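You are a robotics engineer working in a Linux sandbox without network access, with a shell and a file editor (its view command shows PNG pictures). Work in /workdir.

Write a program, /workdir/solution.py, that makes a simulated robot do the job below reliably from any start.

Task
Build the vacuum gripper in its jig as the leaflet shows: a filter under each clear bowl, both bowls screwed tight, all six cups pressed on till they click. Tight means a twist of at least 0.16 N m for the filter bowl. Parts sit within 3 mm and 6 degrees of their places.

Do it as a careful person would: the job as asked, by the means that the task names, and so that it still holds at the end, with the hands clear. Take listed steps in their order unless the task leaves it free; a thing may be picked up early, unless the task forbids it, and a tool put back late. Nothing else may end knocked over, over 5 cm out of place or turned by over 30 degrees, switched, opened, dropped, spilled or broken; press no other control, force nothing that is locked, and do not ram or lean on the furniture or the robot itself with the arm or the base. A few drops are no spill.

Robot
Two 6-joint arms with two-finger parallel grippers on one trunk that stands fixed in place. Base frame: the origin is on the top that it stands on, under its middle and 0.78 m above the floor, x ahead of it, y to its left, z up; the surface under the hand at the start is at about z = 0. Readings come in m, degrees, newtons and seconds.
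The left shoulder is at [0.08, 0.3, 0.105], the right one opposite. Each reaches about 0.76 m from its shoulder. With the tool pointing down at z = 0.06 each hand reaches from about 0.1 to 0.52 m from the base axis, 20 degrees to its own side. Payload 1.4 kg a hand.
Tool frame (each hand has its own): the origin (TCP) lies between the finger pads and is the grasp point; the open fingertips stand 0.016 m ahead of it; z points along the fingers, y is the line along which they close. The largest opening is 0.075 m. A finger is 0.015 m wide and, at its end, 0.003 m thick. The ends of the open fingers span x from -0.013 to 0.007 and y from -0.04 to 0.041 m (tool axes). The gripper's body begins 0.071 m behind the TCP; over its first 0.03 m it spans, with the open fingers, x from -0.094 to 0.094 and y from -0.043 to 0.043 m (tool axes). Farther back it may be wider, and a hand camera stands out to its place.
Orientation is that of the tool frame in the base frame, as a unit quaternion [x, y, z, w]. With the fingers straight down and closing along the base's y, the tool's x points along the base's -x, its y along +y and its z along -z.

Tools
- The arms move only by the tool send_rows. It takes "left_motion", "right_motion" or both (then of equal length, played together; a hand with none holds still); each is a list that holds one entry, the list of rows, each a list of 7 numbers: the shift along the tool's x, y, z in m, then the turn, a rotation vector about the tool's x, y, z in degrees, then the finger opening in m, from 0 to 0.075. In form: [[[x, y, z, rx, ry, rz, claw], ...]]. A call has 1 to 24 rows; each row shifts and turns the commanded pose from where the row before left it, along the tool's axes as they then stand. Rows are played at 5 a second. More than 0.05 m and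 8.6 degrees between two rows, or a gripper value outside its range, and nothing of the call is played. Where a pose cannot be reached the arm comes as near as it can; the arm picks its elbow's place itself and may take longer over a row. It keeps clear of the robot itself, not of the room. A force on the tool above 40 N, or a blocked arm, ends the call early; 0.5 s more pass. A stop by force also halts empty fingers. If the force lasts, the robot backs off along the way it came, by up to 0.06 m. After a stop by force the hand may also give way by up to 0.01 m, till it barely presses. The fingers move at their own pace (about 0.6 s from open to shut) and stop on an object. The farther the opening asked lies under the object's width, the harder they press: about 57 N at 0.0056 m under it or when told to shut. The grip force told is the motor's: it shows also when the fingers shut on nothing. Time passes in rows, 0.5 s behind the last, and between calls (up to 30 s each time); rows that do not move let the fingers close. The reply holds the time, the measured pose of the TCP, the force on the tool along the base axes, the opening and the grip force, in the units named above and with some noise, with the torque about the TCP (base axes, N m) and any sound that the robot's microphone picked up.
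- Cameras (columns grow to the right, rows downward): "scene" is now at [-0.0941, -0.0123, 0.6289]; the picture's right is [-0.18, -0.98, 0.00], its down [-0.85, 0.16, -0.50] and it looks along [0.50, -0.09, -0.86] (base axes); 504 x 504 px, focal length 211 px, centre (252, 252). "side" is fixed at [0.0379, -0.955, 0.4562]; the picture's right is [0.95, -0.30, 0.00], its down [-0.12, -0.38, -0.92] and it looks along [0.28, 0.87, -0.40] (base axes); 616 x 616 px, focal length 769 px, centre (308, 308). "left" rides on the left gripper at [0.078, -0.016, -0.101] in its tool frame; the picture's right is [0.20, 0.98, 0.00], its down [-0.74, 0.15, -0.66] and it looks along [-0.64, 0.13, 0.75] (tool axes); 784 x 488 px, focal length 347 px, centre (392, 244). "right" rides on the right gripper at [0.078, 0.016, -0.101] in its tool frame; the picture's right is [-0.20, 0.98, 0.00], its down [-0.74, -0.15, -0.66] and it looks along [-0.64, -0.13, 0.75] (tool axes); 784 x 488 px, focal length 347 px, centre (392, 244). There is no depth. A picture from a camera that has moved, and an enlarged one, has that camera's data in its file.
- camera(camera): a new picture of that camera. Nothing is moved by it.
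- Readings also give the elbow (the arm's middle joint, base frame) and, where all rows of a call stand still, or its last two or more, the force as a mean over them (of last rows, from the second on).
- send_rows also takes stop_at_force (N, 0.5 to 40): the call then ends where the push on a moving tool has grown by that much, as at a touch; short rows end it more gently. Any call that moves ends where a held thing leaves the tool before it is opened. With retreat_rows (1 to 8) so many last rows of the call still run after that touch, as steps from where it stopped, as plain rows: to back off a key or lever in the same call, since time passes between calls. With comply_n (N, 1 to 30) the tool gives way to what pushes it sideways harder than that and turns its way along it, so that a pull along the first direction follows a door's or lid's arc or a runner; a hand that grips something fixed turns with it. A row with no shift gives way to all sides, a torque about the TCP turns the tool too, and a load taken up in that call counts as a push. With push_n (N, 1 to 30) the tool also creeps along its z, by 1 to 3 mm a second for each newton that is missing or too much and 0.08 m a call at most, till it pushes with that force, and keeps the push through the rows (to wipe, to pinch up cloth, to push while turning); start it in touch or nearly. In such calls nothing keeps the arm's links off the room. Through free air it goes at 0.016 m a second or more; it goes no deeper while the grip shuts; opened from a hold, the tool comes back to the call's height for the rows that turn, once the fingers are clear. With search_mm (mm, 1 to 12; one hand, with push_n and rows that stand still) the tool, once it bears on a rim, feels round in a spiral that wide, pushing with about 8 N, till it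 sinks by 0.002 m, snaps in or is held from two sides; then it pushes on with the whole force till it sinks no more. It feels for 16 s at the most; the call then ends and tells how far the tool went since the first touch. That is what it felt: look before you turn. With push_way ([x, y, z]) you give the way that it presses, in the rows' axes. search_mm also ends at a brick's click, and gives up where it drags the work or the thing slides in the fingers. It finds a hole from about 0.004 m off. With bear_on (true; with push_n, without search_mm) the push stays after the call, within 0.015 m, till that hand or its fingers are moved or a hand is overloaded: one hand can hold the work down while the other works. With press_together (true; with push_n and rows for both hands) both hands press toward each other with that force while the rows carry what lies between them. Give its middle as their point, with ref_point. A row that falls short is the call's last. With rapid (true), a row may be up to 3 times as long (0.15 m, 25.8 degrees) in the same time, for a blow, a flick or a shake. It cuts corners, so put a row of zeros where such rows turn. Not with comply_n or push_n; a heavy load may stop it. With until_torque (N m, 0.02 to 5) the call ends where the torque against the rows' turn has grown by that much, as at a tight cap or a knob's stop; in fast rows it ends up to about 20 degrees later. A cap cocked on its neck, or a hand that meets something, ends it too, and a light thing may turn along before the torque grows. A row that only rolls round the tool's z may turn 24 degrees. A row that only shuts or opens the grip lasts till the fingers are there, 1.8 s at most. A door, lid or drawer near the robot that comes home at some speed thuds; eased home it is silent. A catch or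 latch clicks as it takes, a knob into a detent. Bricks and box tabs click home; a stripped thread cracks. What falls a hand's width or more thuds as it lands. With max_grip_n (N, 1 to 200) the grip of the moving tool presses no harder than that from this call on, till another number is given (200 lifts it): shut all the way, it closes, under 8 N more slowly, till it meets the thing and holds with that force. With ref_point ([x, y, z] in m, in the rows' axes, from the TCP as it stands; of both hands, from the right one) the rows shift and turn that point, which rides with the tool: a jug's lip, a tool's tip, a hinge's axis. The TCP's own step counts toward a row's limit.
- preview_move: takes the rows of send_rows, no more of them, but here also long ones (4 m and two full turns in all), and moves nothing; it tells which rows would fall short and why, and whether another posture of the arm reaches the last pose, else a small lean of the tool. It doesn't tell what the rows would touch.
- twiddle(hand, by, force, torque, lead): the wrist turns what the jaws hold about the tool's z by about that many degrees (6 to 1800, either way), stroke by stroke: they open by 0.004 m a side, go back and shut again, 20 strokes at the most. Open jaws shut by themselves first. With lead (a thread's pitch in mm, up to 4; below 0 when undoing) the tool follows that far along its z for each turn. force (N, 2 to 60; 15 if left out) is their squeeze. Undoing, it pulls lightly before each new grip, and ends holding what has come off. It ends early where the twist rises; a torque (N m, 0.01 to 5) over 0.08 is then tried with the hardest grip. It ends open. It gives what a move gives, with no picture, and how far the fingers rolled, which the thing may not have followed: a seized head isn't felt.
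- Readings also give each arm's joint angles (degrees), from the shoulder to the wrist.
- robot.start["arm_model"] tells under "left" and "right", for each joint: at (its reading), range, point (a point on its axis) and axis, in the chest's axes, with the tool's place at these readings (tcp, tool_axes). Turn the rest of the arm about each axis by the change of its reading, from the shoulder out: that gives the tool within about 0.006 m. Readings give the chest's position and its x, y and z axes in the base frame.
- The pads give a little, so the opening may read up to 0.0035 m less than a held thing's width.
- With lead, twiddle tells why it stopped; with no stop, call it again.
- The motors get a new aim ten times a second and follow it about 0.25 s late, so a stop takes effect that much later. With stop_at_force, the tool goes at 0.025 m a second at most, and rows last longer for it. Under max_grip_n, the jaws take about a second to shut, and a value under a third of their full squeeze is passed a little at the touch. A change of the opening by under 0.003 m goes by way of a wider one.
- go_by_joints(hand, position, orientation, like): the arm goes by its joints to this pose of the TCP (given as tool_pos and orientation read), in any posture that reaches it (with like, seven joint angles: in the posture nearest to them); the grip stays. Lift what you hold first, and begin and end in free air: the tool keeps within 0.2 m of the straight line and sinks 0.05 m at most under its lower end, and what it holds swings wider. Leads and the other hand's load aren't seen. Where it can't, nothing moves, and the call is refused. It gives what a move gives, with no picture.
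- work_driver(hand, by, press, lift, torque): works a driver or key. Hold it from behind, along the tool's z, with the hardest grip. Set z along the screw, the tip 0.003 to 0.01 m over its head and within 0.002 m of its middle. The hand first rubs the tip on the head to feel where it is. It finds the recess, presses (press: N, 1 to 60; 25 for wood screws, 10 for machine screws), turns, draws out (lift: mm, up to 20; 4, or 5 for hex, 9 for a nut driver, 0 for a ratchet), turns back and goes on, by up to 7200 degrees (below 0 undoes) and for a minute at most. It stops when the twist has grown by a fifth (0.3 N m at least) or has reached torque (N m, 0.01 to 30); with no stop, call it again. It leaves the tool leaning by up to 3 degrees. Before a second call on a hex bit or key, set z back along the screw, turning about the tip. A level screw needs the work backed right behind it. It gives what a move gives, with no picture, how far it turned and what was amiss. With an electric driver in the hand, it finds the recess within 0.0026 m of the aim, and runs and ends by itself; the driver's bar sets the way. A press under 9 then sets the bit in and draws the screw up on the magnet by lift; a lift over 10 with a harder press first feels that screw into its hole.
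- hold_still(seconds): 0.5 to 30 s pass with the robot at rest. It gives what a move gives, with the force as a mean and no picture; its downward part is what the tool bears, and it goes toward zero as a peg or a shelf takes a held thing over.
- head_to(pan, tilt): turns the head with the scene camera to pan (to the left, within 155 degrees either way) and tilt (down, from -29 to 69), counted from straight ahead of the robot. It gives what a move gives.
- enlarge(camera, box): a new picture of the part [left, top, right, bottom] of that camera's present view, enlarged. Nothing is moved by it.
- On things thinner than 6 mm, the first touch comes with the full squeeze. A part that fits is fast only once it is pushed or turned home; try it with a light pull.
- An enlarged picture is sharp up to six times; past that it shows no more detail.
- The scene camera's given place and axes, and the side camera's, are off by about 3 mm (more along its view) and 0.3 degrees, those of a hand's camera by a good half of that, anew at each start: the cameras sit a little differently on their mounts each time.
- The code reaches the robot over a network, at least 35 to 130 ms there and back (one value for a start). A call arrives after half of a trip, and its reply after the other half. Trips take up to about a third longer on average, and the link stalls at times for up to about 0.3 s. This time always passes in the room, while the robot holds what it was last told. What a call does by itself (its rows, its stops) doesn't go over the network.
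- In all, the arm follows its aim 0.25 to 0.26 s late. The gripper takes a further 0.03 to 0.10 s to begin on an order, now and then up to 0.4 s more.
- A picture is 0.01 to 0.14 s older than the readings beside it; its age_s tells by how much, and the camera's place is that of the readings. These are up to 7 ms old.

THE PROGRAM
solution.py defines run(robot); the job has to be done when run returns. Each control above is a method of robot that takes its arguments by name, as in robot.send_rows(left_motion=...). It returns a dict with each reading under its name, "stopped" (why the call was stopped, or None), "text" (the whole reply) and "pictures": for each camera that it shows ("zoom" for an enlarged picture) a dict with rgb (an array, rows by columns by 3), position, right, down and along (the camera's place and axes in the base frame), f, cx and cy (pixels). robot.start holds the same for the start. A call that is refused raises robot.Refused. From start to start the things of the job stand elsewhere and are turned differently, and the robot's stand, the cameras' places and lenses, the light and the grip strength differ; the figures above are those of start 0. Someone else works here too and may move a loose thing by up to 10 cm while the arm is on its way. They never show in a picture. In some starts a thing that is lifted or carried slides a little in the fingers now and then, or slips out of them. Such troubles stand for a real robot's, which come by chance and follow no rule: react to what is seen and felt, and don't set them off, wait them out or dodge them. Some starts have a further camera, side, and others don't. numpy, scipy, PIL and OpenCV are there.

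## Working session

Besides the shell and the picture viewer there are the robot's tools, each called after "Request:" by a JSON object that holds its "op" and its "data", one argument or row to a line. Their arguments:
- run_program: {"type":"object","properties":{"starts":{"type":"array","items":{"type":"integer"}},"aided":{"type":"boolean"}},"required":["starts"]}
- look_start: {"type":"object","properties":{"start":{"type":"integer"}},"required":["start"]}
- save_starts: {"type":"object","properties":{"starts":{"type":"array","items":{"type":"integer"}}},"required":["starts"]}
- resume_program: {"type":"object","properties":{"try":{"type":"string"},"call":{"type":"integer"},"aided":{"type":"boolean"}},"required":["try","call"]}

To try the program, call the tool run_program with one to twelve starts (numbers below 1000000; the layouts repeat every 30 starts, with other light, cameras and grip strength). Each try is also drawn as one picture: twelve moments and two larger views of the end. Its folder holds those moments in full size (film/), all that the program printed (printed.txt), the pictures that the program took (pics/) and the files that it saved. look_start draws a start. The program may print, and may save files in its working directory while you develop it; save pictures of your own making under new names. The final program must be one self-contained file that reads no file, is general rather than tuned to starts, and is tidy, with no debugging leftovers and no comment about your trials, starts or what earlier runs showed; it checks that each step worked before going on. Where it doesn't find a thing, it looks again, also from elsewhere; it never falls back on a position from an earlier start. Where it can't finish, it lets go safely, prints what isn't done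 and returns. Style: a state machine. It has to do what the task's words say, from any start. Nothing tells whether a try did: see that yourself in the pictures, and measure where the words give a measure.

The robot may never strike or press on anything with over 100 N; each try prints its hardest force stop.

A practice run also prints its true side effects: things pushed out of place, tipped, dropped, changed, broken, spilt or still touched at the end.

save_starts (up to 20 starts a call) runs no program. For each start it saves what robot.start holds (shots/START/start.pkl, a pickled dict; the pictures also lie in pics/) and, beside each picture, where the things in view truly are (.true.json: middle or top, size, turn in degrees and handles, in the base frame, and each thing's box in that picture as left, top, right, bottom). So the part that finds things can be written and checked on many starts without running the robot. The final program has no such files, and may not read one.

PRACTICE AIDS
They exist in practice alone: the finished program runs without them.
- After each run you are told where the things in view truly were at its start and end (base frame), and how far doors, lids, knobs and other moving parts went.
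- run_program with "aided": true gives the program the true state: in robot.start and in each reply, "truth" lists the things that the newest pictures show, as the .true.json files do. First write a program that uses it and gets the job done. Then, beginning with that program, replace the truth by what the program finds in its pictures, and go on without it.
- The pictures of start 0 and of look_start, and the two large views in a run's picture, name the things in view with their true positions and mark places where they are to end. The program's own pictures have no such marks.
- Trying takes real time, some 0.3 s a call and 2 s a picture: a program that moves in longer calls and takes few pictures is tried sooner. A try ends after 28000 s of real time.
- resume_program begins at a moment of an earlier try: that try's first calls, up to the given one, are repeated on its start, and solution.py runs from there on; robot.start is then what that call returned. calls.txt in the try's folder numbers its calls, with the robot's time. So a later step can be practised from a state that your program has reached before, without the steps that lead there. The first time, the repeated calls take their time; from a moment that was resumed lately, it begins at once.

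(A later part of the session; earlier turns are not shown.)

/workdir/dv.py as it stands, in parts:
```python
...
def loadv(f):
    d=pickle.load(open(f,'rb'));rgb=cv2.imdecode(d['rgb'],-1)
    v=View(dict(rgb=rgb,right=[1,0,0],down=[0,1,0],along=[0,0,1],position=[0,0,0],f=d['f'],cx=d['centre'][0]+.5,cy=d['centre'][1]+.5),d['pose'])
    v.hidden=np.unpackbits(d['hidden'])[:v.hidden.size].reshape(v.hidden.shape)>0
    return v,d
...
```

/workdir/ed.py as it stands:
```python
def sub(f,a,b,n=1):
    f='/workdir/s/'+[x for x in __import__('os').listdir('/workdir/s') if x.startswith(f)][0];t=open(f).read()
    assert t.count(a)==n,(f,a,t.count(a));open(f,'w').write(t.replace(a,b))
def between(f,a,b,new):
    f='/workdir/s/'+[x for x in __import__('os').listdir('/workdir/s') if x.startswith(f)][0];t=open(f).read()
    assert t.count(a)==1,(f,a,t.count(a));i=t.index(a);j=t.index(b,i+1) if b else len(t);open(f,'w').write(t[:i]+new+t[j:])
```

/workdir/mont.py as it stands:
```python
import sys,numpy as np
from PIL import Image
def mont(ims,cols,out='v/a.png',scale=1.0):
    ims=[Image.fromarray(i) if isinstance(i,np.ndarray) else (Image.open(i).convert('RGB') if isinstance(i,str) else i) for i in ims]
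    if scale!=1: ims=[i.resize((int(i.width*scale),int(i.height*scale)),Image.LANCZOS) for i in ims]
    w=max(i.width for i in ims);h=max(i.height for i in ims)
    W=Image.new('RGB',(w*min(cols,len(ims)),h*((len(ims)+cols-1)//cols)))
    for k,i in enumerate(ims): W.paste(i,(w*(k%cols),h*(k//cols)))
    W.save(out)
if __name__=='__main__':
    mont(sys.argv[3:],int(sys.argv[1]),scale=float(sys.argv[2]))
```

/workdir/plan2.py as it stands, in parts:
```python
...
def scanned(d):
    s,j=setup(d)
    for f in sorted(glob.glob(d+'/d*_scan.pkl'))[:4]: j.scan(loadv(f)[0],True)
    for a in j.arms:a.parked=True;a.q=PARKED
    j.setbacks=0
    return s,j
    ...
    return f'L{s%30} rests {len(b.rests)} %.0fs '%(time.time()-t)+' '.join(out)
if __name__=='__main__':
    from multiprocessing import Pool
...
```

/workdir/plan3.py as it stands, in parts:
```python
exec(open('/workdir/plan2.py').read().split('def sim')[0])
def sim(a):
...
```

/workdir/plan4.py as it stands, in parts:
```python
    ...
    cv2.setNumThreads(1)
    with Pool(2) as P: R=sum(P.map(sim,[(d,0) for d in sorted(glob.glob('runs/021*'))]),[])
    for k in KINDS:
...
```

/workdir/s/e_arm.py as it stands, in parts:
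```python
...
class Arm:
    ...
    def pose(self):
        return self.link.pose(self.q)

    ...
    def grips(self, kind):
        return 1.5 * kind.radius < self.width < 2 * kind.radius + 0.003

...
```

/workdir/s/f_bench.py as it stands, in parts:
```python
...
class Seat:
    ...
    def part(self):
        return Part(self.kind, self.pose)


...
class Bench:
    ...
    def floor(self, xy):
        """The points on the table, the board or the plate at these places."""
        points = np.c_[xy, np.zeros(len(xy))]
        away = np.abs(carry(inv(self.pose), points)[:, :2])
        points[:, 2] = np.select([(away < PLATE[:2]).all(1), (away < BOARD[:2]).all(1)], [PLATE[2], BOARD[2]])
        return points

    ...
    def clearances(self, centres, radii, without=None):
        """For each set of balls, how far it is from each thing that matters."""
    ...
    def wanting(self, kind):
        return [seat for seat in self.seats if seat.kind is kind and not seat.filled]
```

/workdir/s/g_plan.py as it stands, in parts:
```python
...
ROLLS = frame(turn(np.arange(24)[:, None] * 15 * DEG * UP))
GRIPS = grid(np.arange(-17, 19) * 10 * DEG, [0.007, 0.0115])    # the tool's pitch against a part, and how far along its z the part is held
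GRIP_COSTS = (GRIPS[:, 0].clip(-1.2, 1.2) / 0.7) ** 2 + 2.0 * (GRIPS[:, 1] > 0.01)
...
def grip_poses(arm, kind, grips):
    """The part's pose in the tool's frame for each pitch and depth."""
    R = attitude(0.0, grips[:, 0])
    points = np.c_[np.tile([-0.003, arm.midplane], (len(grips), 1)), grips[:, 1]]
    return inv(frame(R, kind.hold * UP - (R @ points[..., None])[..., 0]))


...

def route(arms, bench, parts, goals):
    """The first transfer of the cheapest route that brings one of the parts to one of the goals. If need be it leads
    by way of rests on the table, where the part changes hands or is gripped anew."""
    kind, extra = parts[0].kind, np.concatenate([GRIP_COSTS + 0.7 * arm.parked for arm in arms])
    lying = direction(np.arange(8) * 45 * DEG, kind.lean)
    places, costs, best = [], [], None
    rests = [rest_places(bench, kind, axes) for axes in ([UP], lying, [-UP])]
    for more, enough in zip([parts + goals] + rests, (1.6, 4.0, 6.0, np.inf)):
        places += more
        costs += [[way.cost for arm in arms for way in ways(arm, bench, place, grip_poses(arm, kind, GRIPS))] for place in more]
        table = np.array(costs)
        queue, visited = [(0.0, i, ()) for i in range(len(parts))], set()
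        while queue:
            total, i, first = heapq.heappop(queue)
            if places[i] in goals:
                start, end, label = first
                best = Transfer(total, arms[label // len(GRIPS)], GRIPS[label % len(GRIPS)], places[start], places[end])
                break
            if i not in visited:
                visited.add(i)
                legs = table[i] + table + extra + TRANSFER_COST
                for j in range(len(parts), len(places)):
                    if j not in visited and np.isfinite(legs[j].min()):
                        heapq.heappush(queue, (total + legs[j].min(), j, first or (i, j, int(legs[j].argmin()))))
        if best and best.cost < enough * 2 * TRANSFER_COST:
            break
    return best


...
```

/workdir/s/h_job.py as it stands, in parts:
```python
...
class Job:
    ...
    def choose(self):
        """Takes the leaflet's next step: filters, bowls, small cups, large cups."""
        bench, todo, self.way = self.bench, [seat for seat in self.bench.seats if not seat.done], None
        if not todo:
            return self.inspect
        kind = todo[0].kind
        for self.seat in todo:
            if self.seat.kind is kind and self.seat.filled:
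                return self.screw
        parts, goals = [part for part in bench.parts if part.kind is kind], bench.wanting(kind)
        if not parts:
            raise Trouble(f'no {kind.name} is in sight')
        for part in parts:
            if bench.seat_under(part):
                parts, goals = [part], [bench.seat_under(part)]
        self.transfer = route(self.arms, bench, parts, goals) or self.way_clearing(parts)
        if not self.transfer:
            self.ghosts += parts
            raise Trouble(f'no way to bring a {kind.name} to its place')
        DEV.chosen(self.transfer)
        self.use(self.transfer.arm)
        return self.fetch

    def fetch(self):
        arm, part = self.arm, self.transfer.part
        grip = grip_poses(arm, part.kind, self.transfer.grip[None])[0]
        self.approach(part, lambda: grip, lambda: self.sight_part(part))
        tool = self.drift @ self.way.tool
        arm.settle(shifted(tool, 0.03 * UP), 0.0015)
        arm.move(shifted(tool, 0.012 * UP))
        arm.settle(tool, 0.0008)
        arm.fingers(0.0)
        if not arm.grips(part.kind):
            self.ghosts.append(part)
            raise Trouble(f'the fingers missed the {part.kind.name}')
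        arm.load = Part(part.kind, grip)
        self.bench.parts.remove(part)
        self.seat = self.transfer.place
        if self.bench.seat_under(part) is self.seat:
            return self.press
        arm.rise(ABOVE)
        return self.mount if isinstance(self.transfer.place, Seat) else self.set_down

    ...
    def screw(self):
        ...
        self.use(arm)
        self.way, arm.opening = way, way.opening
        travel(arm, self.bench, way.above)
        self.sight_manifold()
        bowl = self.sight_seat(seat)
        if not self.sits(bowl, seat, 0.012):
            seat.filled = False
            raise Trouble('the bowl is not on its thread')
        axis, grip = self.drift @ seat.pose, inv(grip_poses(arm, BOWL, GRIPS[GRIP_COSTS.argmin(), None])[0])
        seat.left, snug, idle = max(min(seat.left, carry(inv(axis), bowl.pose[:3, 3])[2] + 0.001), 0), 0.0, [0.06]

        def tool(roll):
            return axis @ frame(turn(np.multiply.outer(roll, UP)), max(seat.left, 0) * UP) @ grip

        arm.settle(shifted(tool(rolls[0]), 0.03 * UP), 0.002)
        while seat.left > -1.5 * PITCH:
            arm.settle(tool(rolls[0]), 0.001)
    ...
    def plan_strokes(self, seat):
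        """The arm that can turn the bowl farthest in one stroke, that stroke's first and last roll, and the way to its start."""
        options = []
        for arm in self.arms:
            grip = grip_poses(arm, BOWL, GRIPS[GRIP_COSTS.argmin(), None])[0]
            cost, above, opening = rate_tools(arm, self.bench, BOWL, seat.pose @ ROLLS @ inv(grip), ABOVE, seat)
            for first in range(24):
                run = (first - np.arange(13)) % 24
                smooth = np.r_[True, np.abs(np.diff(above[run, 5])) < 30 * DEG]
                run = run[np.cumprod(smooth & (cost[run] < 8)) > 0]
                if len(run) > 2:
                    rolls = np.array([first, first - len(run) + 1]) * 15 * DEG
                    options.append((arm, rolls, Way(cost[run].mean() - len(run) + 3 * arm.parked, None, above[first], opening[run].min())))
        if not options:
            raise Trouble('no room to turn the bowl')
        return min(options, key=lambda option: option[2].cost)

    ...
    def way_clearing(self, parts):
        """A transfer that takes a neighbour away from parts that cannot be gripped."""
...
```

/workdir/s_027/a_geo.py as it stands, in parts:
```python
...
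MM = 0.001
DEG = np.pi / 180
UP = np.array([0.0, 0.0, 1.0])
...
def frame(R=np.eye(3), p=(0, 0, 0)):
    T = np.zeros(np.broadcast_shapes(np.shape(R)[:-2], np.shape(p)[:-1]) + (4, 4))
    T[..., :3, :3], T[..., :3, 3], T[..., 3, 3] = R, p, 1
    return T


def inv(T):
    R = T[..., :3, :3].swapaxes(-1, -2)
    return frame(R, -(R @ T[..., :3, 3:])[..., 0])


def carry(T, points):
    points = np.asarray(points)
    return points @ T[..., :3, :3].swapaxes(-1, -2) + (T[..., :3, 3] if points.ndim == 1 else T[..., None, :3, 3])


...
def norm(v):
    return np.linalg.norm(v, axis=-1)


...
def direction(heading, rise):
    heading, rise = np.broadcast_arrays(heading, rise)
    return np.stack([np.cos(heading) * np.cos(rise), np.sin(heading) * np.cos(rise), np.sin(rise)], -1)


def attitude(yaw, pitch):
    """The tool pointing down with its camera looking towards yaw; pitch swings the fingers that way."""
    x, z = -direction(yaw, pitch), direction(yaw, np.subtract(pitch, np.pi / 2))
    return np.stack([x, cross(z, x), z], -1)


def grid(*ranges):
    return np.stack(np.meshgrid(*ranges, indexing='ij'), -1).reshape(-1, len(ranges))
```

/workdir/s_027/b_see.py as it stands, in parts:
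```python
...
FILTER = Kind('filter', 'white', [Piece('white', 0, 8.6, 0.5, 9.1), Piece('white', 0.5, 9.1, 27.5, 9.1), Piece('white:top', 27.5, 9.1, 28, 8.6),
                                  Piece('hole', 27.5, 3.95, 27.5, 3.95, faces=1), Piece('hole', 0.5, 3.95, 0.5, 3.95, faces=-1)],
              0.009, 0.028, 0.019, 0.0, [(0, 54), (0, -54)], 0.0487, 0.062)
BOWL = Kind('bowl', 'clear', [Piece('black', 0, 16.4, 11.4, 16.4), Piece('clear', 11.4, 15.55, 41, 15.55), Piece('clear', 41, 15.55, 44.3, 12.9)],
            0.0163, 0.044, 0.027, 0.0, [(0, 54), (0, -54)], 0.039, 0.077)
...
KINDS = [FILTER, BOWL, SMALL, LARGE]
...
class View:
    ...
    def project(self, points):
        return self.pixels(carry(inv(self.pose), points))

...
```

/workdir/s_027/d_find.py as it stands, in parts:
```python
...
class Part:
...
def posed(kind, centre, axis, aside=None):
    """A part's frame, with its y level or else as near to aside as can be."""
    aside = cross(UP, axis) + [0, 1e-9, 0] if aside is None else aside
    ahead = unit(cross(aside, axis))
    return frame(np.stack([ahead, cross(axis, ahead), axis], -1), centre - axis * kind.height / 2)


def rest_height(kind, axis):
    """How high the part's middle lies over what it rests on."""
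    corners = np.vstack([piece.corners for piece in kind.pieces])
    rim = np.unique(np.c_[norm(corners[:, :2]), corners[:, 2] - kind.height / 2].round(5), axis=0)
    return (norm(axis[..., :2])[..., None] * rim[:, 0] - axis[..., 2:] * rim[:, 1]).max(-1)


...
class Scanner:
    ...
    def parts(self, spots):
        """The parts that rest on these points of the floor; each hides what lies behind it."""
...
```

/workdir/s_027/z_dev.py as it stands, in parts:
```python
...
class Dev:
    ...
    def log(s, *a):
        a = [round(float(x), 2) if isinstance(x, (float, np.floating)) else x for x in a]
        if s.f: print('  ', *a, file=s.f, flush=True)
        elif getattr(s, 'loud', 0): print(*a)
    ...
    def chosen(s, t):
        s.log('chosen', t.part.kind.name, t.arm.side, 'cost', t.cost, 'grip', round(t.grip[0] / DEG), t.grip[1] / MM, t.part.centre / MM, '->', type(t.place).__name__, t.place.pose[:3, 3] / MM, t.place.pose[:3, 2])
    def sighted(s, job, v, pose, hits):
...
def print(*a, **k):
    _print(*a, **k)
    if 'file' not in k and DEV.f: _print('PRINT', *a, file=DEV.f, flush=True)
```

Request:
{"op": "run_program", "data": {
  "starts": [61,66,73,80,85,88],
  "aided": true
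}}

```text
start 61: the program ran to its end; ended at 1067 s after 685 calls; force stops 0; side effects: none; picture: runs/030_start61/film.png
truly, at the start (base frame, m): filter middle [0.274, 0.055, 0.023], turned -77.0 degrees; filter middle [0.287, -0.338, 0.023], turned -86.0 degrees; filter bowl middle [0.152, -0.176, 0.031], turned -14.0 degrees; filter bowl middle [0.382, -0.244, 0.031], turned -90.0 degrees; large bellows cup middle [0.325, 0.225, 0.026], turned -90.0 degrees; small bellows cup middle [0.198, 0.224, 0.026], turned -153.0 degrees; large bellows cup middle [0.325, 0.145, 0.026], turned -90.0 degrees; large bellows cup middle [0.204, 0.148, 0.026], turned 171.0 degrees; small bellows cup middle [0.361, -0.502, 0.026], turned -19.0 degrees; large bellows cup middle [0.368, -0.325, 0.026], turned -17.0 degrees; letter m middle [0.511, -0.188, 0.03], turned -98.0 degrees; letter r middle [0.591, -0.404, 0.072], turned -101.0 degrees; gripper leaflet middle [0.5, 0.085, 0.133], turned -90.0 degrees; gripper manifold middle [0.274, -0.12, 0.046], turned -90.0 degrees; gripper kit board middle [0.265, -0.12, 0.016], turned -90.0 degrees; letter a middle [0.59, -0.464, 0.072], turned -11.0 degrees
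truly, at the end (base frame, m): filter middle [0.264, -0.066, 0.063], turned -111.0 degrees; filter middle [0.264, -0.174, 0.063], turned -26.0 degrees; filter bowl middle [0.264, -0.065, 0.061], turned -29.0 degrees; filter bowl middle [0.264, -0.173, 0.061], turned -78.0 degrees; large bellows cup middle [0.3, -0.011, 0.09], turned -134.0 degrees; small bellows cup middle [0.3, -0.119, 0.09], turned 117.0 degrees; large bellows cup middle [0.228, -0.011, 0.09], turned -149.0 degrees; large bellows cup middle [0.3, -0.227, 0.09], turned -99.0 degrees; small bellows cup middle [0.228, -0.119, 0.09], turned 10.0 degrees; large bellows cup middle [0.228, -0.227, 0.09], turned 13.0 degrees
A filter is on.
PRACTICE: lets fall a filter from [273.  -2. 100.]
mount: the filter has slipped out
A filter is on.
PRACTICE: lets fall a bowl from [ 169. -166.   72.]
mount: the bowl has slipped out
PRACTICE: lets fall a bowl from [ 315. -196.   96.]
mount: the bowl has slipped out
A bowl is on.
The bowl stops at a twist of 0.57 N m.
A bowl is on.
The bowl stops at a twist of 0.51 N m.
A small cup is on and has clicked.
A small cup is on and has clicked.
A large cup is on and has clicked.
PRACTICE: lets fall a large cup from [306.  -1. 127.]
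mount: the large cup has slipped out
A large cup is on and has clicked.
A large cup is on and has clicked.
A large cup is on and has clicked.
The gripper is built.

start 66: the program ran to its end; ended at 1135 s after 702 calls; force stops 0; side effects: none; picture: runs/030_start66/film.png
truly, at the start (base frame, m): filter middle [0.27, 0.039, 0.023], turned 171.0 degrees; filter middle [0.361, -0.435, 0.023], turned -61.0 degrees; filter bowl middle [0.367, 0.089, 0.031], turned -124.0 degrees; filter bowl middle [0.294, -0.473, 0.031], turned -124.0 degrees; large bellows cup middle [0.325, 0.225, 0.026], turned -90.0 degrees; small bellows cup middle [0.254, 0.167, 0.026], turned 90.0 degrees; large bellows cup middle [0.325, 0.145, 0.026], turned -90.0 degrees; large bellows cup middle [0.197, 0.157, 0.026], turned 124.0 degrees; small bellows cup middle [0.201, -0.378, 0.026], turned -16.0 degrees; large bellows cup middle [0.394, -0.224, 0.026], turned 137.0 degrees; gripper leaflet middle [0.501, 0.085, 0.133], turned -90.0 degrees; letter a middle [0.59, -0.464, 0.072], turned -11.0 degrees; letter r middle [0.591, -0.404, 0.072], turned -101.0 degrees; letter w middle [0.609, -0.534, 0.072], turned -101.0 degrees; gripper manifold middle [0.274, -0.12, 0.046], turned -90.0 degrees; letter box middle [0.616, -0.483, 0.047], turned -102.0 degrees
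truly, at the end (base frame, m): filter middle [0.265, -0.066, 0.063], turned 155.0 degrees; filter middle [0.264, -0.174, 0.063], turned -32.0 degrees; filter bowl middle [0.265, -0.173, 0.061], turned -108.0 degrees; filter bowl middle [0.265, -0.065, 0.061], turned -65.0 degrees; large bellows cup middle [0.301, -0.012, 0.09], turned -164.0 degrees; small bellows cup middle [0.301, -0.12, 0.09], turned 109.0 degrees; large bellows cup middle [0.229, -0.011, 0.09], turned -89.0 degrees; large bellows cup middle [0.229, -0.227, 0.09], turned 2.0 degrees; small bellows cup middle [0.229, -0.119, 0.09], turned -30.0 degrees; large bellows cup middle [0.301, -0.228, 0.09], turned -177.0 degrees
A filter is on.
fetch: the filter is not where it was seen
PRACTICE: lets fall a filter from [287.  61.  71.]
mount: the filter has slipped out
A filter is on.
PRACTICE: lets fall a bowl from [ 330. -352.   86.]
mount: the bowl has slipped out
A bowl is on.
The bowl stops at a twist of 0.56 N m.
A bowl is on.
The bowl stops at a twist of 0.65 N m.
A small cup is on and has clicked.
PRACTICE: lets fall a small cup from [294.  97.  93.]
mount: the small cup has slipped out
A small cup is on and has clicked.
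PRACTICE: lets fall a large cup from [325. -62. 120.]
mount: the large cup has slipped out
A large cup is on and has clicked.
A large cup is on and has clicked.
A large cup is on and has clicked.
A large cup is on and has clicked.
The gripper is built.

start 73: the program ran to its end; ended at 1618 s after 807 calls; force stops 0; side effects: none; picture: runs/030_start73/film.png
truly, at the start (base frame, m): filter middle [0.352, 0.094, 0.023], turned -175.0 degrees; filter middle [0.471, -0.281, 0.014], turned 116.0 degrees; filter bowl middle [0.202, -0.006, 0.031], turned 83.0 degrees; filter bowl middle [0.426, -0.129, 0.031], turned 113.0 degrees; large bellows cup middle [0.375, 0.275, 0.026], turned -90.0 degrees; small bellows cup middle [0.295, 0.195, 0.026], turned -90.0 degrees; large bellows cup middle [0.375, 0.195, 0.026], turned -90.0 degrees; large bellows cup middle [0.253, 0.246, 0.026], turned -64.0 degrees; small bellows cup middle [0.303, -0.442, 0.026], turned 77.0 degrees; large bellows cup middle [0.383, -0.251, 0.026], turned -23.0 degrees; gripper leaflet middle [0.55, 0.135, 0.133], turned -90.0 degrees; letter m middle [0.561, -0.138, 0.03], turned -98.0 degrees; gripper manifold middle [0.324, -0.07, 0.046], turned -90.0 degrees; letter r middle [0.641, -0.354, 0.072], turned -101.0 degrees; gripper kit board middle [0.315, -0.07, 0.016], turned -90.0 degrees; letter a middle [0.64, -0.414, 0.072], turned -11.0 degrees
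truly, at the end (base frame, m): filter middle [0.325, 0.084, 0.018], turned -127.0 degrees; filter middle [0.315, -0.124, 0.063], turned 146.0 degrees; filter bowl middle [0.202, -0.006, 0.031], turned 83.0 degrees; filter bowl middle [0.426, -0.129, 0.031], turned 113.0 degrees; large bellows cup middle [0.331, 0.293, 0.026], turned -75.0 degrees; small bellows cup middle [0.472, -0.157, 0.017], turned -130.0 degrees; large bellows cup middle [0.375, 0.195, 0.026], turned -90.0 degrees; large bellows cup middle [0.281, 0.248, 0.026], turned -83.0 degrees; small bellows cup middle [0.303, -0.442, 0.026], turned 77.0 degrees; large bellows cup middle [0.383, -0.251, 0.026], turned -23.0 degrees
A filter is on.
PRACTICE: lets fall a filter from [341.  74.  82.]
mount: the filter has slipped out
fetch: the filter is not where it was seen
choose: no way to bring a filter to its place
choose: no way to bring a filter to its place
choose: no way to bring a filter to its place
choose: no way to bring a filter to its place
PRACTICE: lets fall a small cup from [ 472. -155.   94.]
set_down: the small cup has slipped out
choose: no way to bring a filter to its place
choose: no way to bring a filter to its place
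choose: no way to bring a filter to its place
choose: no way to bring a filter to its place
fetch: no room for the left hand at the filter's place
choose: no way to bring a filter to its place
choose: no way to bring a filter to its place
choose: no way to bring a filter to its place
choose: no way to bring a filter to its place
choose: no way to bring a filter to its place
choose: no way to bring a filter to its place
choose: no way to bring a filter to its place
choose: no way to bring a filter to its place
fetch: the left hand does not get where it is sent
choose: no way to bring a filter to its place
choose: no way to bring a filter to its place
choose: no way to bring a filter to its place
Not done: filter, bowl, bowl, small cup, small cup, large cup, large cup, large cup, large cup

start 80: the program ran to its end; ended at 1100 s after 685 calls; force stops 0; side effects: none; picture: runs/030_start80/film.png
truly, at the start (base frame, m): filter middle [0.424, 0.009, 0.023], turned 21.0 degrees; filter middle [0.39, -0.564, 0.023], turned 58.0 degrees; filter bowl middle [0.205, -0.066, 0.031], turned -156.0 degrees; filter bowl middle [0.336, -0.51, 0.031], turned -101.0 degrees; large bellows cup middle [0.375, 0.175, 0.026], turned -90.0 degrees; small bellows cup middle [0.276, 0.097, 0.026], turned -11.0 degrees; large bellows cup middle [0.375, 0.095, 0.026], turned -90.0 degrees; large bellows cup middle [0.264, 0.177, 0.026], turned 70.0 degrees; small bellows cup middle [0.274, -0.426, 0.026], turned 135.0 degrees; large bellows cup middle [0.491, -0.235, 0.017], turned 6.0 degrees; gripper leaflet middle [0.55, 0.035, 0.133], turned -90.0 degrees; gripper manifold middle [0.324, -0.17, 0.046], turned -90.0 degrees; gripper kit board middle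 [0.315, -0.17, 0.016], turned -90.0 degrees; letter a middle [0.64, -0.514, 0.072], turned -11.0 degrees; letter r middle [0.641, -0.454, 0.072], turned -101.0 degrees; letter m middle [0.561, -0.238, 0.03], turned -98.0 degrees
truly, at the end (base frame, m): filter middle [0.315, -0.115, 0.063], turned 34.0 degrees; filter middle [0.315, -0.224, 0.063], turned -154.0 degrees; filter bowl middle [0.314, -0.116, 0.061], turned -150.0 degrees; filter bowl middle [0.314, -0.224, 0.061], turned -24.0 degrees; large bellows cup middle [0.278, -0.062, 0.09], turned -121.0 degrees; small bellows cup middle [0.35, -0.17, 0.09], turned 4.0 degrees; large bellows cup middle [0.279, -0.278, 0.09], turned -118.0 degrees; large bellows cup middle [0.351, -0.278, 0.09], turned 40.0 degrees; small bellows cup middle [0.278, -0.17, 0.09], turned -151.0 degrees; large bellows cup middle [0.35, -0.062, 0.09], turned -8.0 degrees
A filter is on.
PRACTICE: lets fall a filter from [ 382. -313.   86.]
mount: the filter has slipped out
set_down: no room for the right hand at the filter's place
PRACTICE: lets fall a filter from [ 239. -499.   69.]
set_down: the filter has slipped out
A filter is on.
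PRACTICE: lets fall a bowl from [ 360. -470.   71.]
mount: the bowl has slipped out
A bowl is on.
The bowl stops at a twist of 0.38 N m.
PRACTICE: lets fall a bowl from [274. -97. 126.]
mount: the bowl has slipped out
A bowl is on.
The bowl stops at a twist of 0.37 N m.
A small cup is on and has clicked.
A small cup is on and has clicked.
A large cup is on and has clicked.
A large cup is on and has clicked.
A large cup is on and has clicked.
A large cup is on and has clicked.
The gripper is built.

start 85: the program ran to its end; ended at 1045 s after 653 calls; force stops 0; side effects: none; picture: runs/030_start85/film.png
truly, at the start (base frame, m): filter middle [0.409, -0.033, 0.023], turned -180.0 degrees; filter middle [0.489, -0.5, 0.014], turned 81.0 degrees; filter bowl middle [0.227, -0.084, 0.031], turned -85.0 degrees; filter bowl middle [0.53, -0.333, 0.022], turned -122.0 degrees; large bellows cup middle [0.375, 0.175, 0.026], turned -90.0 degrees; small bellows cup middle [0.258, 0.122, 0.026], turned -73.0 degrees; large bellows cup middle [0.375, 0.095, 0.026], turned -90.0 degrees; large bellows cup middle [0.248, 0.174, 0.026], turned 28.0 degrees; small bellows cup middle [0.289, -0.496, 0.026], turned -173.0 degrees; large bellows cup middle [0.4, -0.537, 0.026], turned 48.0 degrees; gripper leaflet middle [0.55, 0.035, 0.133], turned -90.0 degrees; gripper manifold middle [0.324, -0.17, 0.046], turned -90.0 degrees; gripper kit board middle [0.315, -0.17, 0.016], turned -90.0 degrees; letter a middle [0.64, -0.514, 0.072], turned -11.0 degrees; letter r middle [0.641, -0.454, 0.072], turned -101.0 degrees; letter m middle [0.561, -0.238, 0.03], turned -98.0 degrees
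truly, at the end (base frame, m): filter middle [0.315, -0.116, 0.063], turned -166.0 degrees; filter middle [0.314, -0.223, 0.063], turned 123.0 degrees; filter bowl middle [0.315, -0.223, 0.061], turned -114.0 degrees; filter bowl middle [0.315, -0.115, 0.061], turned -178.0 degrees; large bellows cup middle [0.351, -0.061, 0.09], turned -120.0 degrees; small bellows cup middle [0.351, -0.169, 0.09], turned -149.0 degrees; large bellows cup middle [0.279, -0.061, 0.09], turned -119.0 degrees; large bellows cup middle [0.351, -0.277, 0.09], turned -2.0 degrees; small bellows cup middle [0.279, -0.169, 0.09], turned -123.0 degrees; large bellows cup middle [0.279, -0.277, 0.09], turned 111.0 degrees
A filter is on.
A filter is on.
PRACTICE: lets fall a bowl from [ 392. -242.  111.]
mount: the bowl has slipped out
A bowl is on.
The bowl stops at a twist of 0.60 N m.
PRACTICE: lets fall a bowl from [ 379. -220.   73.]
mount: the bowl has slipped out
A bowl is on.
The bowl stops at a twist of 0.50 N m.
PRACTICE: lets fall a small cup from [ 298. -481.   69.]
mount: the small cup has slipped out
A small cup is on and has clicked.
PRACTICE: lets fall a small cup from [ 349. -137.  113.]
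mount: the small cup has slipped out
choose: no way to bring a small cup to its place
A small cup is on and has clicked.
fetch: the large cup is not where it was seen
A large cup is on and has clicked.
A large cup is on and has clicked.
A large cup is on and has clicked.
A large cup is on and has clicked.
The gripper is built.

start 88: the program ran to its end; ended at 1138 s after 619 calls; force stops 0; side effects: none; picture: runs/030_start88/film.png
truly, at the start (base frame, m): filter middle [0.266, 0.095, 0.023], turned -59.0 degrees; filter middle [0.311, -0.242, 0.023], turned -128.0 degrees; filter bowl middle [0.239, 0.275, 0.031], turned 147.0 degrees; filter bowl middle [0.42, -0.338, 0.031], turned -121.0 degrees; large bellows cup middle [0.375, 0.275, 0.026], turned -90.0 degrees; small bellows cup middle [0.243, 0.222, 0.026], turned 176.0 degrees; large bellows cup middle [0.375, 0.195, 0.026], turned -90.0 degrees; large bellows cup middle [0.295, 0.275, 0.026], turned -90.0 degrees; small bellows cup middle [0.317, -0.372, 0.026], turned -33.0 degrees; large bellows cup middle [0.398, -0.447, 0.026], turned -173.0 degrees; gripper leaflet middle [0.55, 0.135, 0.133], turned -90.0 degrees; letter m middle [0.561, -0.138, 0.03], turned -98.0 degrees; letter r middle [0.641, -0.354, 0.072], turned -101.0 degrees; gripper manifold middle [0.324, -0.07, 0.046], turned -90.0 degrees; gripper kit board middle [0.315, -0.07, 0.016], turned -90.0 degrees; letter a middle [0.64, -0.414, 0.072], turned -11.0 degrees
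truly, at the end (base frame, m): filter middle [0.323, -0.074, 0.048], turned -6.0 degrees; filter middle [0.315, -0.124, 0.063], turned -92.0 degrees; filter bowl middle [0.239, 0.275, 0.031], turned 147.0 degrees; filter bowl middle [0.42, -0.338, 0.031], turned -121.0 degrees; large bellows cup middle [0.289, 0.146, 0.026], turned -120.0 degrees; small bellows cup middle [0.243, 0.222, 0.026], turned 176.0 degrees; large bellows cup middle [0.375, 0.195, 0.026], turned -90.0 degrees; large bellows cup middle [0.295, 0.275, 0.026], turned -90.0 degrees; small bellows cup middle [0.317, -0.372, 0.026], turned -33.0 degrees; large bellows cup middle [0.398, -0.447, 0.026], turned -173.0 degrees
PRACTICE: lets fall a filter from [314. -44.  88.]
mount: the filter has slipped out
PRACTICE: lets fall a filter from [ 313. -216.   67.]
mount: the filter has slipped out
PRACTICE: lets fall a filter from [ 316. -101.   87.]
mount: the filter has slipped out
A filter is on.
choose: no way to bring a filter to its place
choose: no way to bring a filter to its place
choose: no way to bring a filter to its place
choose: no way to bring a filter to its place
choose: no way to bring a filter to its place
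choose: no way to bring a filter to its place
choose: no way to bring a filter to its place
choose: no way to bring a filter to its place
choose: no way to bring a filter to its place
choose: no way to bring a filter to its place
choose: no way to bring a filter to its place
choose: no way to bring a filter to its place
choose: no way to bring a filter to its place
choose: no way to bring a filter to its place
choose: no way to bring a filter to its place
choose: no way to bring a filter to its place
choose: no way to bring a filter to its place
choose: no way to bring a filter to its place
choose: no way to bring a filter to its place
choose: no way to bring a filter to its place
choose: no way to bring a filter to its place
Not done: filter, bowl, bowl, small cup, small cup, large cup, large cup, large cup, large cup
```

```bash
cd /workdir; cp solution_final_c.py solution.py; grep -E "part filter|PRINT|chosen" runs/030_start88/log.txt | sed -n '1,40p' | cut -c1-150; echo; grep -E "part filter|PRINT|chosen" runs/030_start73/log.txt | sed -n '3,40p' | cut -c1-150; cat scan_test.py | head -20; ls runs/030_start88 | tail -12; ls runs/030_start73 | tail -12
```

```text
   part filter 0.71 [ 310.63 -239.49   23.  ] [0. 0. 1.]
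   part filter 0.66 [264.62  97.89  23.  ] [0. 0. 1.]
   chosen filter right cost 6.99 grip 10 7.0 [264.62  97.89  23.  ] -> Seat [ 314.09 -121.19   48.65] [-0. -0.  1.]
PRINT PRACTICE: lets fall a filter from [314. -44.  88.]
PRINT mount: the filter has slipped out
   part filter 0.8 [312.17 -43.69  53.1 ] [0. 0. 1.]
   part filter 0.7 [ 310.69 -239.63   23.  ] [0. 0. 1.]
   chosen filter right cost 7.91 grip 0 7.0 [ 310.69 -239.63   23.  ] -> Seat [ 314.09 -121.19   48.65] [-0. -0.  1.]
PRINT PRACTICE: lets fall a filter from [ 313. -216.   67.]
PRINT mount: the filter has slipped out
   part filter 0.81 [312.32 -43.76  53.1 ] [0. 0. 1.]
   part filter 0.59 [ 314.78 -217.89   23.  ] [0. 0. 1.]
   chosen filter right cost 9.05 grip 10 7.0 [312.32 -43.76  53.1 ] -> Seat [ 314.09 -121.19   48.65] [-0. -0.  1.]
PRINT PRACTICE: lets fall a filter from [ 316. -101.   87.]
PRINT mount: the filter has slipped out
   part filter 0.73 [322.13 -71.38  48.2 ] [0.14 0.99 0.  ]
   part filter 0.63 [ 314.26 -216.79   23.  ] [0. 0. 1.]
   chosen filter right cost 11.43 grip 0 7.0 [ 314.26 -216.79   23.  ] -> Seat [ 314.09 -121.19   48.65] [-0. -0.  1.]
PRINT A filter is on.
PRINT choose: no way to bring a filter to its place
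   part filter 0.62 [322.46 -71.85  48.2 ] [0.11 0.99 0.  ]
PRINT choose: no way to bring a filter to its place
   part filter 0.5 [320.86 -71.12  48.2 ] [0.11 0.99 0.  ]
PRINT choose: no way to bring a filter to its place
   part filter 0.47 [ 270.97 -183.97   48.2 ] [1.   0.07 0.  ]
PRINT choose: no way to bring a filter to its place
   part filter 0.39 [320.49 -71.6   48.2 ] [0.14 0.99 0.  ]
PRINT choose: no way to bring a filter to its place
   part filter 0.39 [321.64 -71.1   48.2 ] [0.1 1.  0. ]
PRINT choose: no way to bring a filter to its place
   part filter 0.46 [459.45 335.79   9.1 ] [-0.2   0.98  0.  ]
   chosen large cup left cost 6.52 grip 10 7.0 [372.83 278.86  26.  ] -> Part [285. 150.   9.] [0. 0. 1.]
PRINT choose: no way to bring a filter to its place
   part filter 0.39 [459.53 335.34   9.1 ] [-0.07  1.    0.  ]
PRINT choose: no way to bring a filter to its place
   part filter 0.15 [320.54 -71.14  48.2 ] [0.11 0.99 0.  ]
PRINT choose: no way to bring a filter to its place
   part filter 0.17 [321.33 -71.92  48.2 ] [0.1 1.  0. ]
PRINT choose: no way to bring a filter to its place
   part filter 0.03 [321.66 -71.24  48.2 ] [0.14 0.99 0.  ]

   chosen filter right cost 6.75 grip 10 7.0 [ 466.16 -278.26   14.  ] -> Seat [ 312.4  -122.33   48.62] [0. 0. 1.]
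PRINT A filter is on.
   chosen filter right cost 8.03 grip 20 7.0 [349.46  94.65  23.  ] -> Seat [312.82 -14.33  48.62] [0. 0. 1.]
PRINT PRACTICE: lets fall a filter from [341.  74.  82.]
PRINT mount: the filter has slipped out
   part filter 0.48 [200.02 279.81  18.1 ] [-0.02  1.    0.  ]
   chosen filter left cost 13.74 grip 50 11.5 [200.02 279.81  18.1 ] -> Seat [312.82 -14.33  48.62] [0. 0. 1.]
PRINT fetch: the filter is not where it was seen
   part filter 0.48 [322.09  84.24  18.1 ] [ 0.89 -0.45  0.  ]
PRINT choose: no way to bring a filter to its place
   part filter 0.53 [322.63  85.01  18.1 ] [ 0.8 -0.6  0. ]
PRINT choose: no way to bring a filter to its place
   part filter 0.32 [322.48  86.88  18.1 ] [-0.81  0.58  0.  ]
PRINT choose: no way to bring a filter to its place
   part filter 0.45 [460.33 331.52   9.1 ] [-0.1   0.99  0.  ]
   chosen large cup left cost 6.53 grip 0 7.0 [373.1  275.12  26.  ] -> Part [240. 150.   9.] [0. 0. 1.]
PRINT choose: no way to bring a filter to its place
   part filter 0.16 [322.44  89.99  18.1 ] [ 0.89 -0.45  0.  ]
   chosen large cup left cost 5.79 grip 0 7.0 [240.27 146.94  26.  ] -> Part [330. 300.   9.] [0. 0. 1.]
   chosen small cup right cost 7.3 grip 30 7.0 [293.34 195.21  26.  ] -> Part [ 375. -400.    9.] [0. 0. 1.]
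PRINT PRACTICE: lets fall a small cup from [ 472. -155.   94.]
PRINT set_down: the small cup has slipped out
   part filter 0.22 [323.    88.82  18.1 ] [ 0.91 -0.41  0.  ]
PRINT choose: no way to bring a filter to its place
   part filter 0.06 [322.69  85.5   18.1 ] [-0.81  0.59  0.  ]
PRINT choose: no way to bring a filter to its place
   part filter 0.06 [324.82  86.08  18.1 ] [-0.81  0.59  0.  ]
PRINT choose: no way to bring a filter to its place
   part filter 0.36 [459.51 330.86   9.1 ] [-0.06  1.    0.  ]
PRINT choose: no way to bring a filter to its place
   part filter -0.08 [324.12  89.43  18.1 ] [-0.83  0.56  0.  ]
   chosen filter left cost 36.82 grip -60 11.5 [324.12  89.43  18.1 ] -> Part [254.  150.   18.1] [-1.  0.  0.]
PRINT fetch: no room for the left hand at the filter's place
   part filter 0.48 [461.44 511.28   9.1 ] [ 1.   -0.05  0.  ]
PRINT choose: no way to bring a filter to its place
   part filter 0.26 [459.17 330.23   9.1 ] [-0.1  1.   0. ]
PRINT choose: no way to bring a filter to its place
   part filter 0.03 [322.66  85.07  18.1 ] [ 0.81 -0.59  0.  ]
exec(open('/workdir/dv.py').read())
def true_parts(s):
    out=[]
    for t in truth(s):
        if t['name'] in NAME and all(norm(np.array(t['centre'])-c)>.005 for _,c,_ in out): out.append((NAME[t['name']],np.array(t['centre']),t['tilt']))
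    return out
def setup(d):
    s=int(d.split('start')[-1]);r=Fake(s);arms=[Arm(r,h) for h in('left','right')]
    _,L=loadv(sorted(glob.glob(d+'/d00?_loc.pkl'))[-1]);ov,_=loadv(glob.glob(d+'/d00?_room.pkl')[0])
    j=Job.__new__(Job);j.bench=Bench(L['found'],ov,arms);j.ghosts=[];j.arms=arms
    return s,j
def one(d):
    s,j=setup(d);T=true_parts(s);b=j.bench;fs=sorted(glob.glob(d+'/d*_scan.pkl'));n=0;allf=[]
    DEV.scanned=lambda v,f:allf.extend((p,n) for p in f)
    t0=time.time()
    for i,f in enumerate(fs[:14 if '019' in d else 4]):
        if i<4 or any(j.lacking(k) for k in KINDS):
            v=loadv(f)[0];j.scan(v);n+=1
    def lab(p):
        near=[t for t in T if t[0] is p.kind and norm(t[1]-p.centre)<.016]
d309_scan.jpg
d309_scan.pkl
d310_scan.jpg
d310_scan.pkl
d311_scan.jpg
d311_scan.pkl
film
film.png
log.txt
pics
printed.txt
solution.py
d379_scan.jpg
d379_scan.pkl
d380_scan.jpg
d380_scan.pkl
d381_scan.jpg
d381_scan.pkl
film
film.png
log.txt
pics
printed.txt
solution.py
```

```bash
cd /workdir && python - <<'EOF'
from PIL import Image
import glob
a=sorted(glob.glob('runs/030_start73/d*_scan.jpg'));b=sorted(glob.glob('runs/030_start88/d*_scan.jpg'))
import re
def pick(run,pat):
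    L=open(f'runs/{run}/log.txt').read().split('\n');i=[k for k,l in enumerate(L) if pat in l][0]
    return [re.search(r'd\d+',l)[0] for l in L[:i] if 'scan d' in l]
n=pick('030_start73','no way');m=pick('030_start88','no way')
print(n[-16:],m[-8:])
EOF
grep -n -B16 -m1 "no way" runs/030_start73/log.txt | grep scan; grep -n -A6 -m1 "no way" runs/030_start88/log.txt | cut -c1-100;  grep -n -A12 -m1 "no way" runs/030_start88/log.txt | grep scan
```

```text
['d037', 'd038', 'd041', 'd042', 'd043', 'd044', 'd045', 'd046', 'd047', 'd048', 'd049', 'd050', 'd051', 'd052', 'd053', 'd054'] ['d024', 'd026', 'd027', 'd028', 'd029', 'd030', 'd031', 'd032']
155-   scan d050 l0.76
156-   scan d051 l0.78 l0.77 s0.54
157-   scan d052 l0.77 b0.64
158-   scan d053 s0.77 l0.76
159-   scan d054 s0.68
181:PRINT choose: no way to bring a filter to its place
182-== recover right t=276.1 real=259 cpu=44
183-== survey right t=284.7 real=264 cpu=44
184-   travel 0 61 61
185-   lag [-0.21 -0.12  0.6   0.13 -0.19 -0.4 ]
186-   scan d037 l0.77 l0.77 l0.75 s0.75 b0.73
187-   scan d038 
186-   scan d037 l0.77 l0.77 l0.75 s0.75 b0.73
187-   scan d038 
188-   scan d039 l0.82 s0.80 b0.70 f0.59
189-   scan d040 s0.82 l0.80 b0.54
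190-   scan d041 b0.66 l0.66 l0.47
191-   scan d042 l0.77 l0.77 l0.76 b0.75 s0.74
192-   scan d043 s0.77 f0.72 b0.56
```

```bash
cd /workdir && python - <<'EOF'
from dv import *
ims=[]
for f,c in (('runs/030_start73/d042_scan.pkl',[0.322,0.085,0.018]),('runs/030_start88/d043_scan.pkl',[0.322,-0.071,0.048])):
    import glob
    best=None
    for g in sorted(glob.glob(f.rsplit('/',1)[0]+'/d04*_scan.pkl')):
        v,d=loadv(g);uv=v.project(np.array([c]))[0];e=norm(uv-v.size/2)
        if best is None or e<best[0]: best=(e,v,uv)
    _,v,uv=best;x,y=uv.astype(int);r=110
    im=np.pad((255*(v.rgb/255)**0.7).astype(np.uint8),((r,r),(r,r),(0,0)))[y:y+2*r,x:x+2*r]
    ims.append(cv2.resize(im,(500,500),interpolation=cv2.INTER_CUBIC))
cv2.imwrite('v/a.png',np.hstack(ims)[...,::-1])
EOF
```

```text
(no output)
```

View /workdir/v/a.png

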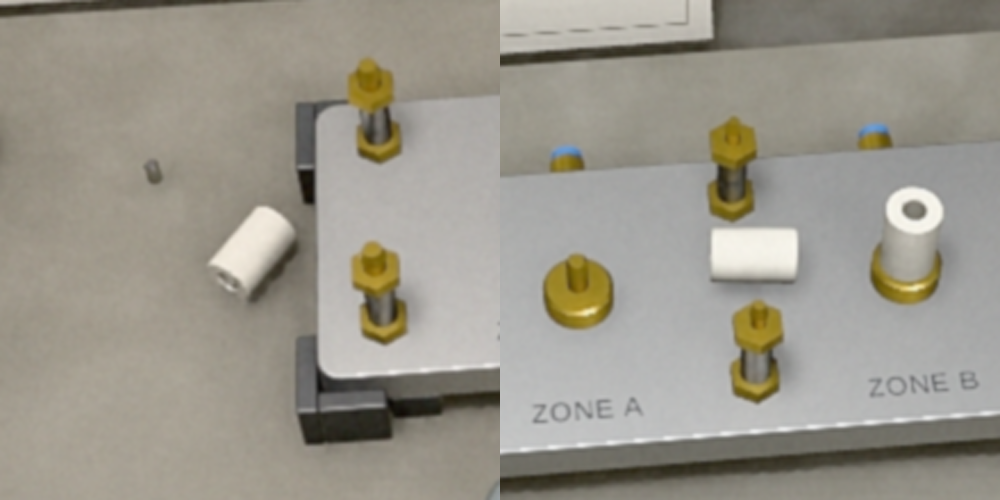

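```bash
cd /workdir && cat > e3.py <<'EOF'
from ed import *
between('g',"GRIPS = grid(","ABOVE =","""# A grip: the tool's pitch against a part, how far along the tool's z the part is held, and how far above its usual hold.
PLAIN_GRIP = np.array([0.0, 0.007, 0.0])
GRIPS = PLAIN_GRIP + grid(np.arange(-17, 19) * 10 * DEG, [0, 0.0045], [0])
MORE_GRIPS = np.vstack([GRIPS + shift * UP for shift in (0, -0.01, 0.006)])
""")
sub('g',"""    \"\"\"The part's pose in the tool's frame for each pitch and depth.\"\"\"
    R = attitude(0.0, grips[:, 0])
    points = np.c_[np.tile([-0.003, arm.midplane], (len(grips), 1)), grips[:, 1]]
    return inv(frame(R, kind.hold * UP - (R @ points[..., None])[..., 0]))
""","""    \"\"\"The part's pose in the tool's frame for each grip.\"\"\"
    R, point = attitude(0.0, grips[..., 0]), [-0.003, arm.midplane, 0] + grips[..., 1:2] * UP
    return inv(frame(R, (kind.hold + grips[..., 2:]) * UP - (R @ point[..., None])[..., 0]))
""")
sub('g',"def route(arms, bench, parts, goals):","def route(arms, bench, parts, goals, grips=GRIPS):")
sub('g',"""    kind, extra = parts[0].kind, np.concatenate([GRIP_COSTS + 0.7 * arm.parked for arm in arms])
""","""    oddness = (grips[:, 0].clip(-1.2, 1.2) / 0.7) ** 2 + (grips[:, 1:] != PLAIN_GRIP[1:]) @ [2.0, 8.0]
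    kind, extra = parts[0].kind, np.concatenate([oddness + 0.7 * arm.parked for arm in arms])
""")
sub('g',"grip_poses(arm, kind, GRIPS))]","grip_poses(arm, kind, grips))]")
sub('g',"arms[label // len(GRIPS)], GRIPS[label % len(GRIPS)]","arms[label // len(grips)], grips[label % len(grips)]")
sub('h',"grip_poses(arm, part.kind, self.transfer.grip[None])[0]","grip_poses(arm, part.kind, self.transfer.grip)")
sub('h',"inv(grip_poses(arm, BOWL, GRIPS[GRIP_COSTS.argmin(), None])[0])","inv(grip_poses(arm, BOWL, PLAIN_GRIP))")
sub('h',"grip = grip_poses(arm, BOWL, GRIPS[GRIP_COSTS.argmin(), None])[0]","grip = grip_poses(arm, BOWL, PLAIN_GRIP)")
sub('h',"route(self.arms, bench, parts, goals) or self.way_clearing(parts)","route(self.arms, bench, parts, goals) or route(self.arms, bench, parts, goals, MORE_GRIPS) or self.way_clearing(parts)")
EOF
python e3.py && sed -i "s/t.grip\[1\] \/ MM,/t.grip[1:] \/ MM,/" s/z_dev.py && cat > plan5.py <<'EOF'
exec(open('/workdir/plan2.py').read().split('def sim')[0])
def sim(a):
    d,seed=a;s,j=scanned(d);b=j.bench;arms=j.arms;rng=np.random.default_rng(seed+s);res=[];base=list(b.parts)
    for n in range(int(sys.argv[1])):
        order=sorted(base,key=lambda p:(KINDS.index(p.kind),rng.random()));i=rng.integers(10);p=order[i];k=p.kind
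        for x in b.seats:x.filled=False
        for kk in KINDS:
            ss=[x for x in b.seats if x.kind is kk];rng.shuffle(ss)
            for x in ss[:sum(o.kind is kk for o in order[:i])]:x.filled=True
        b.parts=[o for o in order[i+1:]]
        for _ in range(1000):
            spot=b.floor((b.pose[:2,3]+rng.uniform(-1,1,2)*[.1,.175])[None])[0]
            ax=direction(rng.random()*7,k.lean);q=Part(k,posed(k,spot+UP*rest_height(k,ax),ax))
            c=carry(q.pose,np.linspace(.1,.9,4)[:,None]*UP*k.height);c[:,2]=np.maximum(c[:,2],spot[2]+k.radius+.003)
            if b.clearances(c[None],np.full(4,k.radius)).min()>.0 and np.ptp(b.floor(c[:,:2])[:,2])==0:break
        b.parts.append(q);t0=time.time()
        one=route(arms,b,[q],b.wanting(k));two=one or route(arms,b,[q],b.wanting(k),MORE_GRIPS)
        res.append((k.name,spot[2]>.02,bool(one),bool(two),time.time()-t0))
        print(res[-1],np.round((spot-b.pose[:3,3])[:2]*1000),int(np.arctan2(ax[1],ax[0])/DEG),flush=True)
    return res
if __name__=='__main__':
    from multiprocessing import Pool
    cv2.setNumThreads(1)
    with Pool(2) as P: R=sum(P.map(sim,[(d,0) for d in sorted(glob.glob('runs/021*'))]),[])
    for on in (0,1):
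        S=[r for r in R if r[1]==on];print('RESULT on plate' if on else 'RESULT beside',len(S),sum(r[2] for r in S),sum(r[3] for r in S),max(r[4] for r in S))
EOF
(OMP_NUM_THREADS=1 timeout 1500 python plan5.py 4 > off5.txt 2>&1; grep RESULT off5.txt)
```

```text
RESULT beside 35 24 27 37.29870414733887
RESULT on plate 13 3 4 37.08383798599243
```

```bash
cd /workdir && cat > plan6.py <<'EOF'
exec(open('/workdir/plan2.py').read().split('def sim')[0])
for d,c,h in (('runs/030_start73',[0.3225,0.085,0.0181],-37),('runs/030_start88',[0.322,-0.0715,0.0482],84)):
    s,j=scanned(d);b=j.bench
    b.parts=[p for p in b.parts if p.kind is not FILTER];b.seats[1].filled=True
    for hh in (h,h+180):
        q=Part(FILTER,posed(FILTER,np.array(c),direction(hh*DEG,0.)));b.parts.append(q)
        for g in (GRIPS,MORE_GRIPS):
            t=route(j.arms,b,[q],b.wanting(FILTER),g);print(d,hh,len(g),t and (t.cost,t.arm.side,t.grip[0]/DEG,t.grip[1:]/MM),flush=True)
        b.parts.remove(q)
EOF
OMP_NUM_THREADS=1 python plan6.py; grep "False, False" off5.txt | cut -c1-110
```

```text
runs/030_start73 -37 72 None
runs/030_start73 -37 216 None
runs/030_start73 143 72 None
runs/030_start73 143 216 (np.float64(46.67222702830459), 'left', np.float64(-59.99999999999999), array([11.5,  6. ]))
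runs/030_start88 84 72 None
runs/030_start88 84 216 None
runs/030_start88 264 72 None
runs/030_start88 264 216 None
('filter', np.False_, False, False, 28.564446449279785) [-91. -66.] 9
('filter', np.False_, False, False, 30.875192165374756) [-94. -83.] -173
('large cup', np.False_, False, False, 28.335253477096558) [ -99. -150.] 34
('bowl', np.False_, False, False, 37.29870414733887) [-91. -22.] -115
('large cup', np.True_, False, False, 37.08383798599243) [-45. -43.] -51
('small cup', np.True_, False, False, 35.15906882286072) [-15.  11.] 114
('filter', np.True_, False, False, 25.011996746063232) [ 13. 106.] -55
('large cup', np.False_, False, False, 26.0517635345459) [ -95. -156.] 60
('filter', np.False_, False, False, 22.17165756225586) [-39. 150.] 3
('large cup', np.False_, False, False, 22.210147380828857) [  23. -165.] 161
('bowl', np.True_, False, False, 14.944685935974121) [-10.  14.] -79
('filter', np.True_, False, False, 17.17234969139099) [ 38. -79.] -26
('large cup', np.True_, False, False, 17.10675287246704) [ 39. -61.] 113
('small cup', np.True_, False, False, 24.533846378326416) [-43.  68.] -50
('small cup', np.False_, False, False, 19.6606662273407) [ 14. 155.] -14
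('large cup', np.True_, False, False, 24.954962968826294) [ -1. 116.] 56
('small cup', np.True_, False, False, 27.29850673675537) [-9. 93.] -166
```

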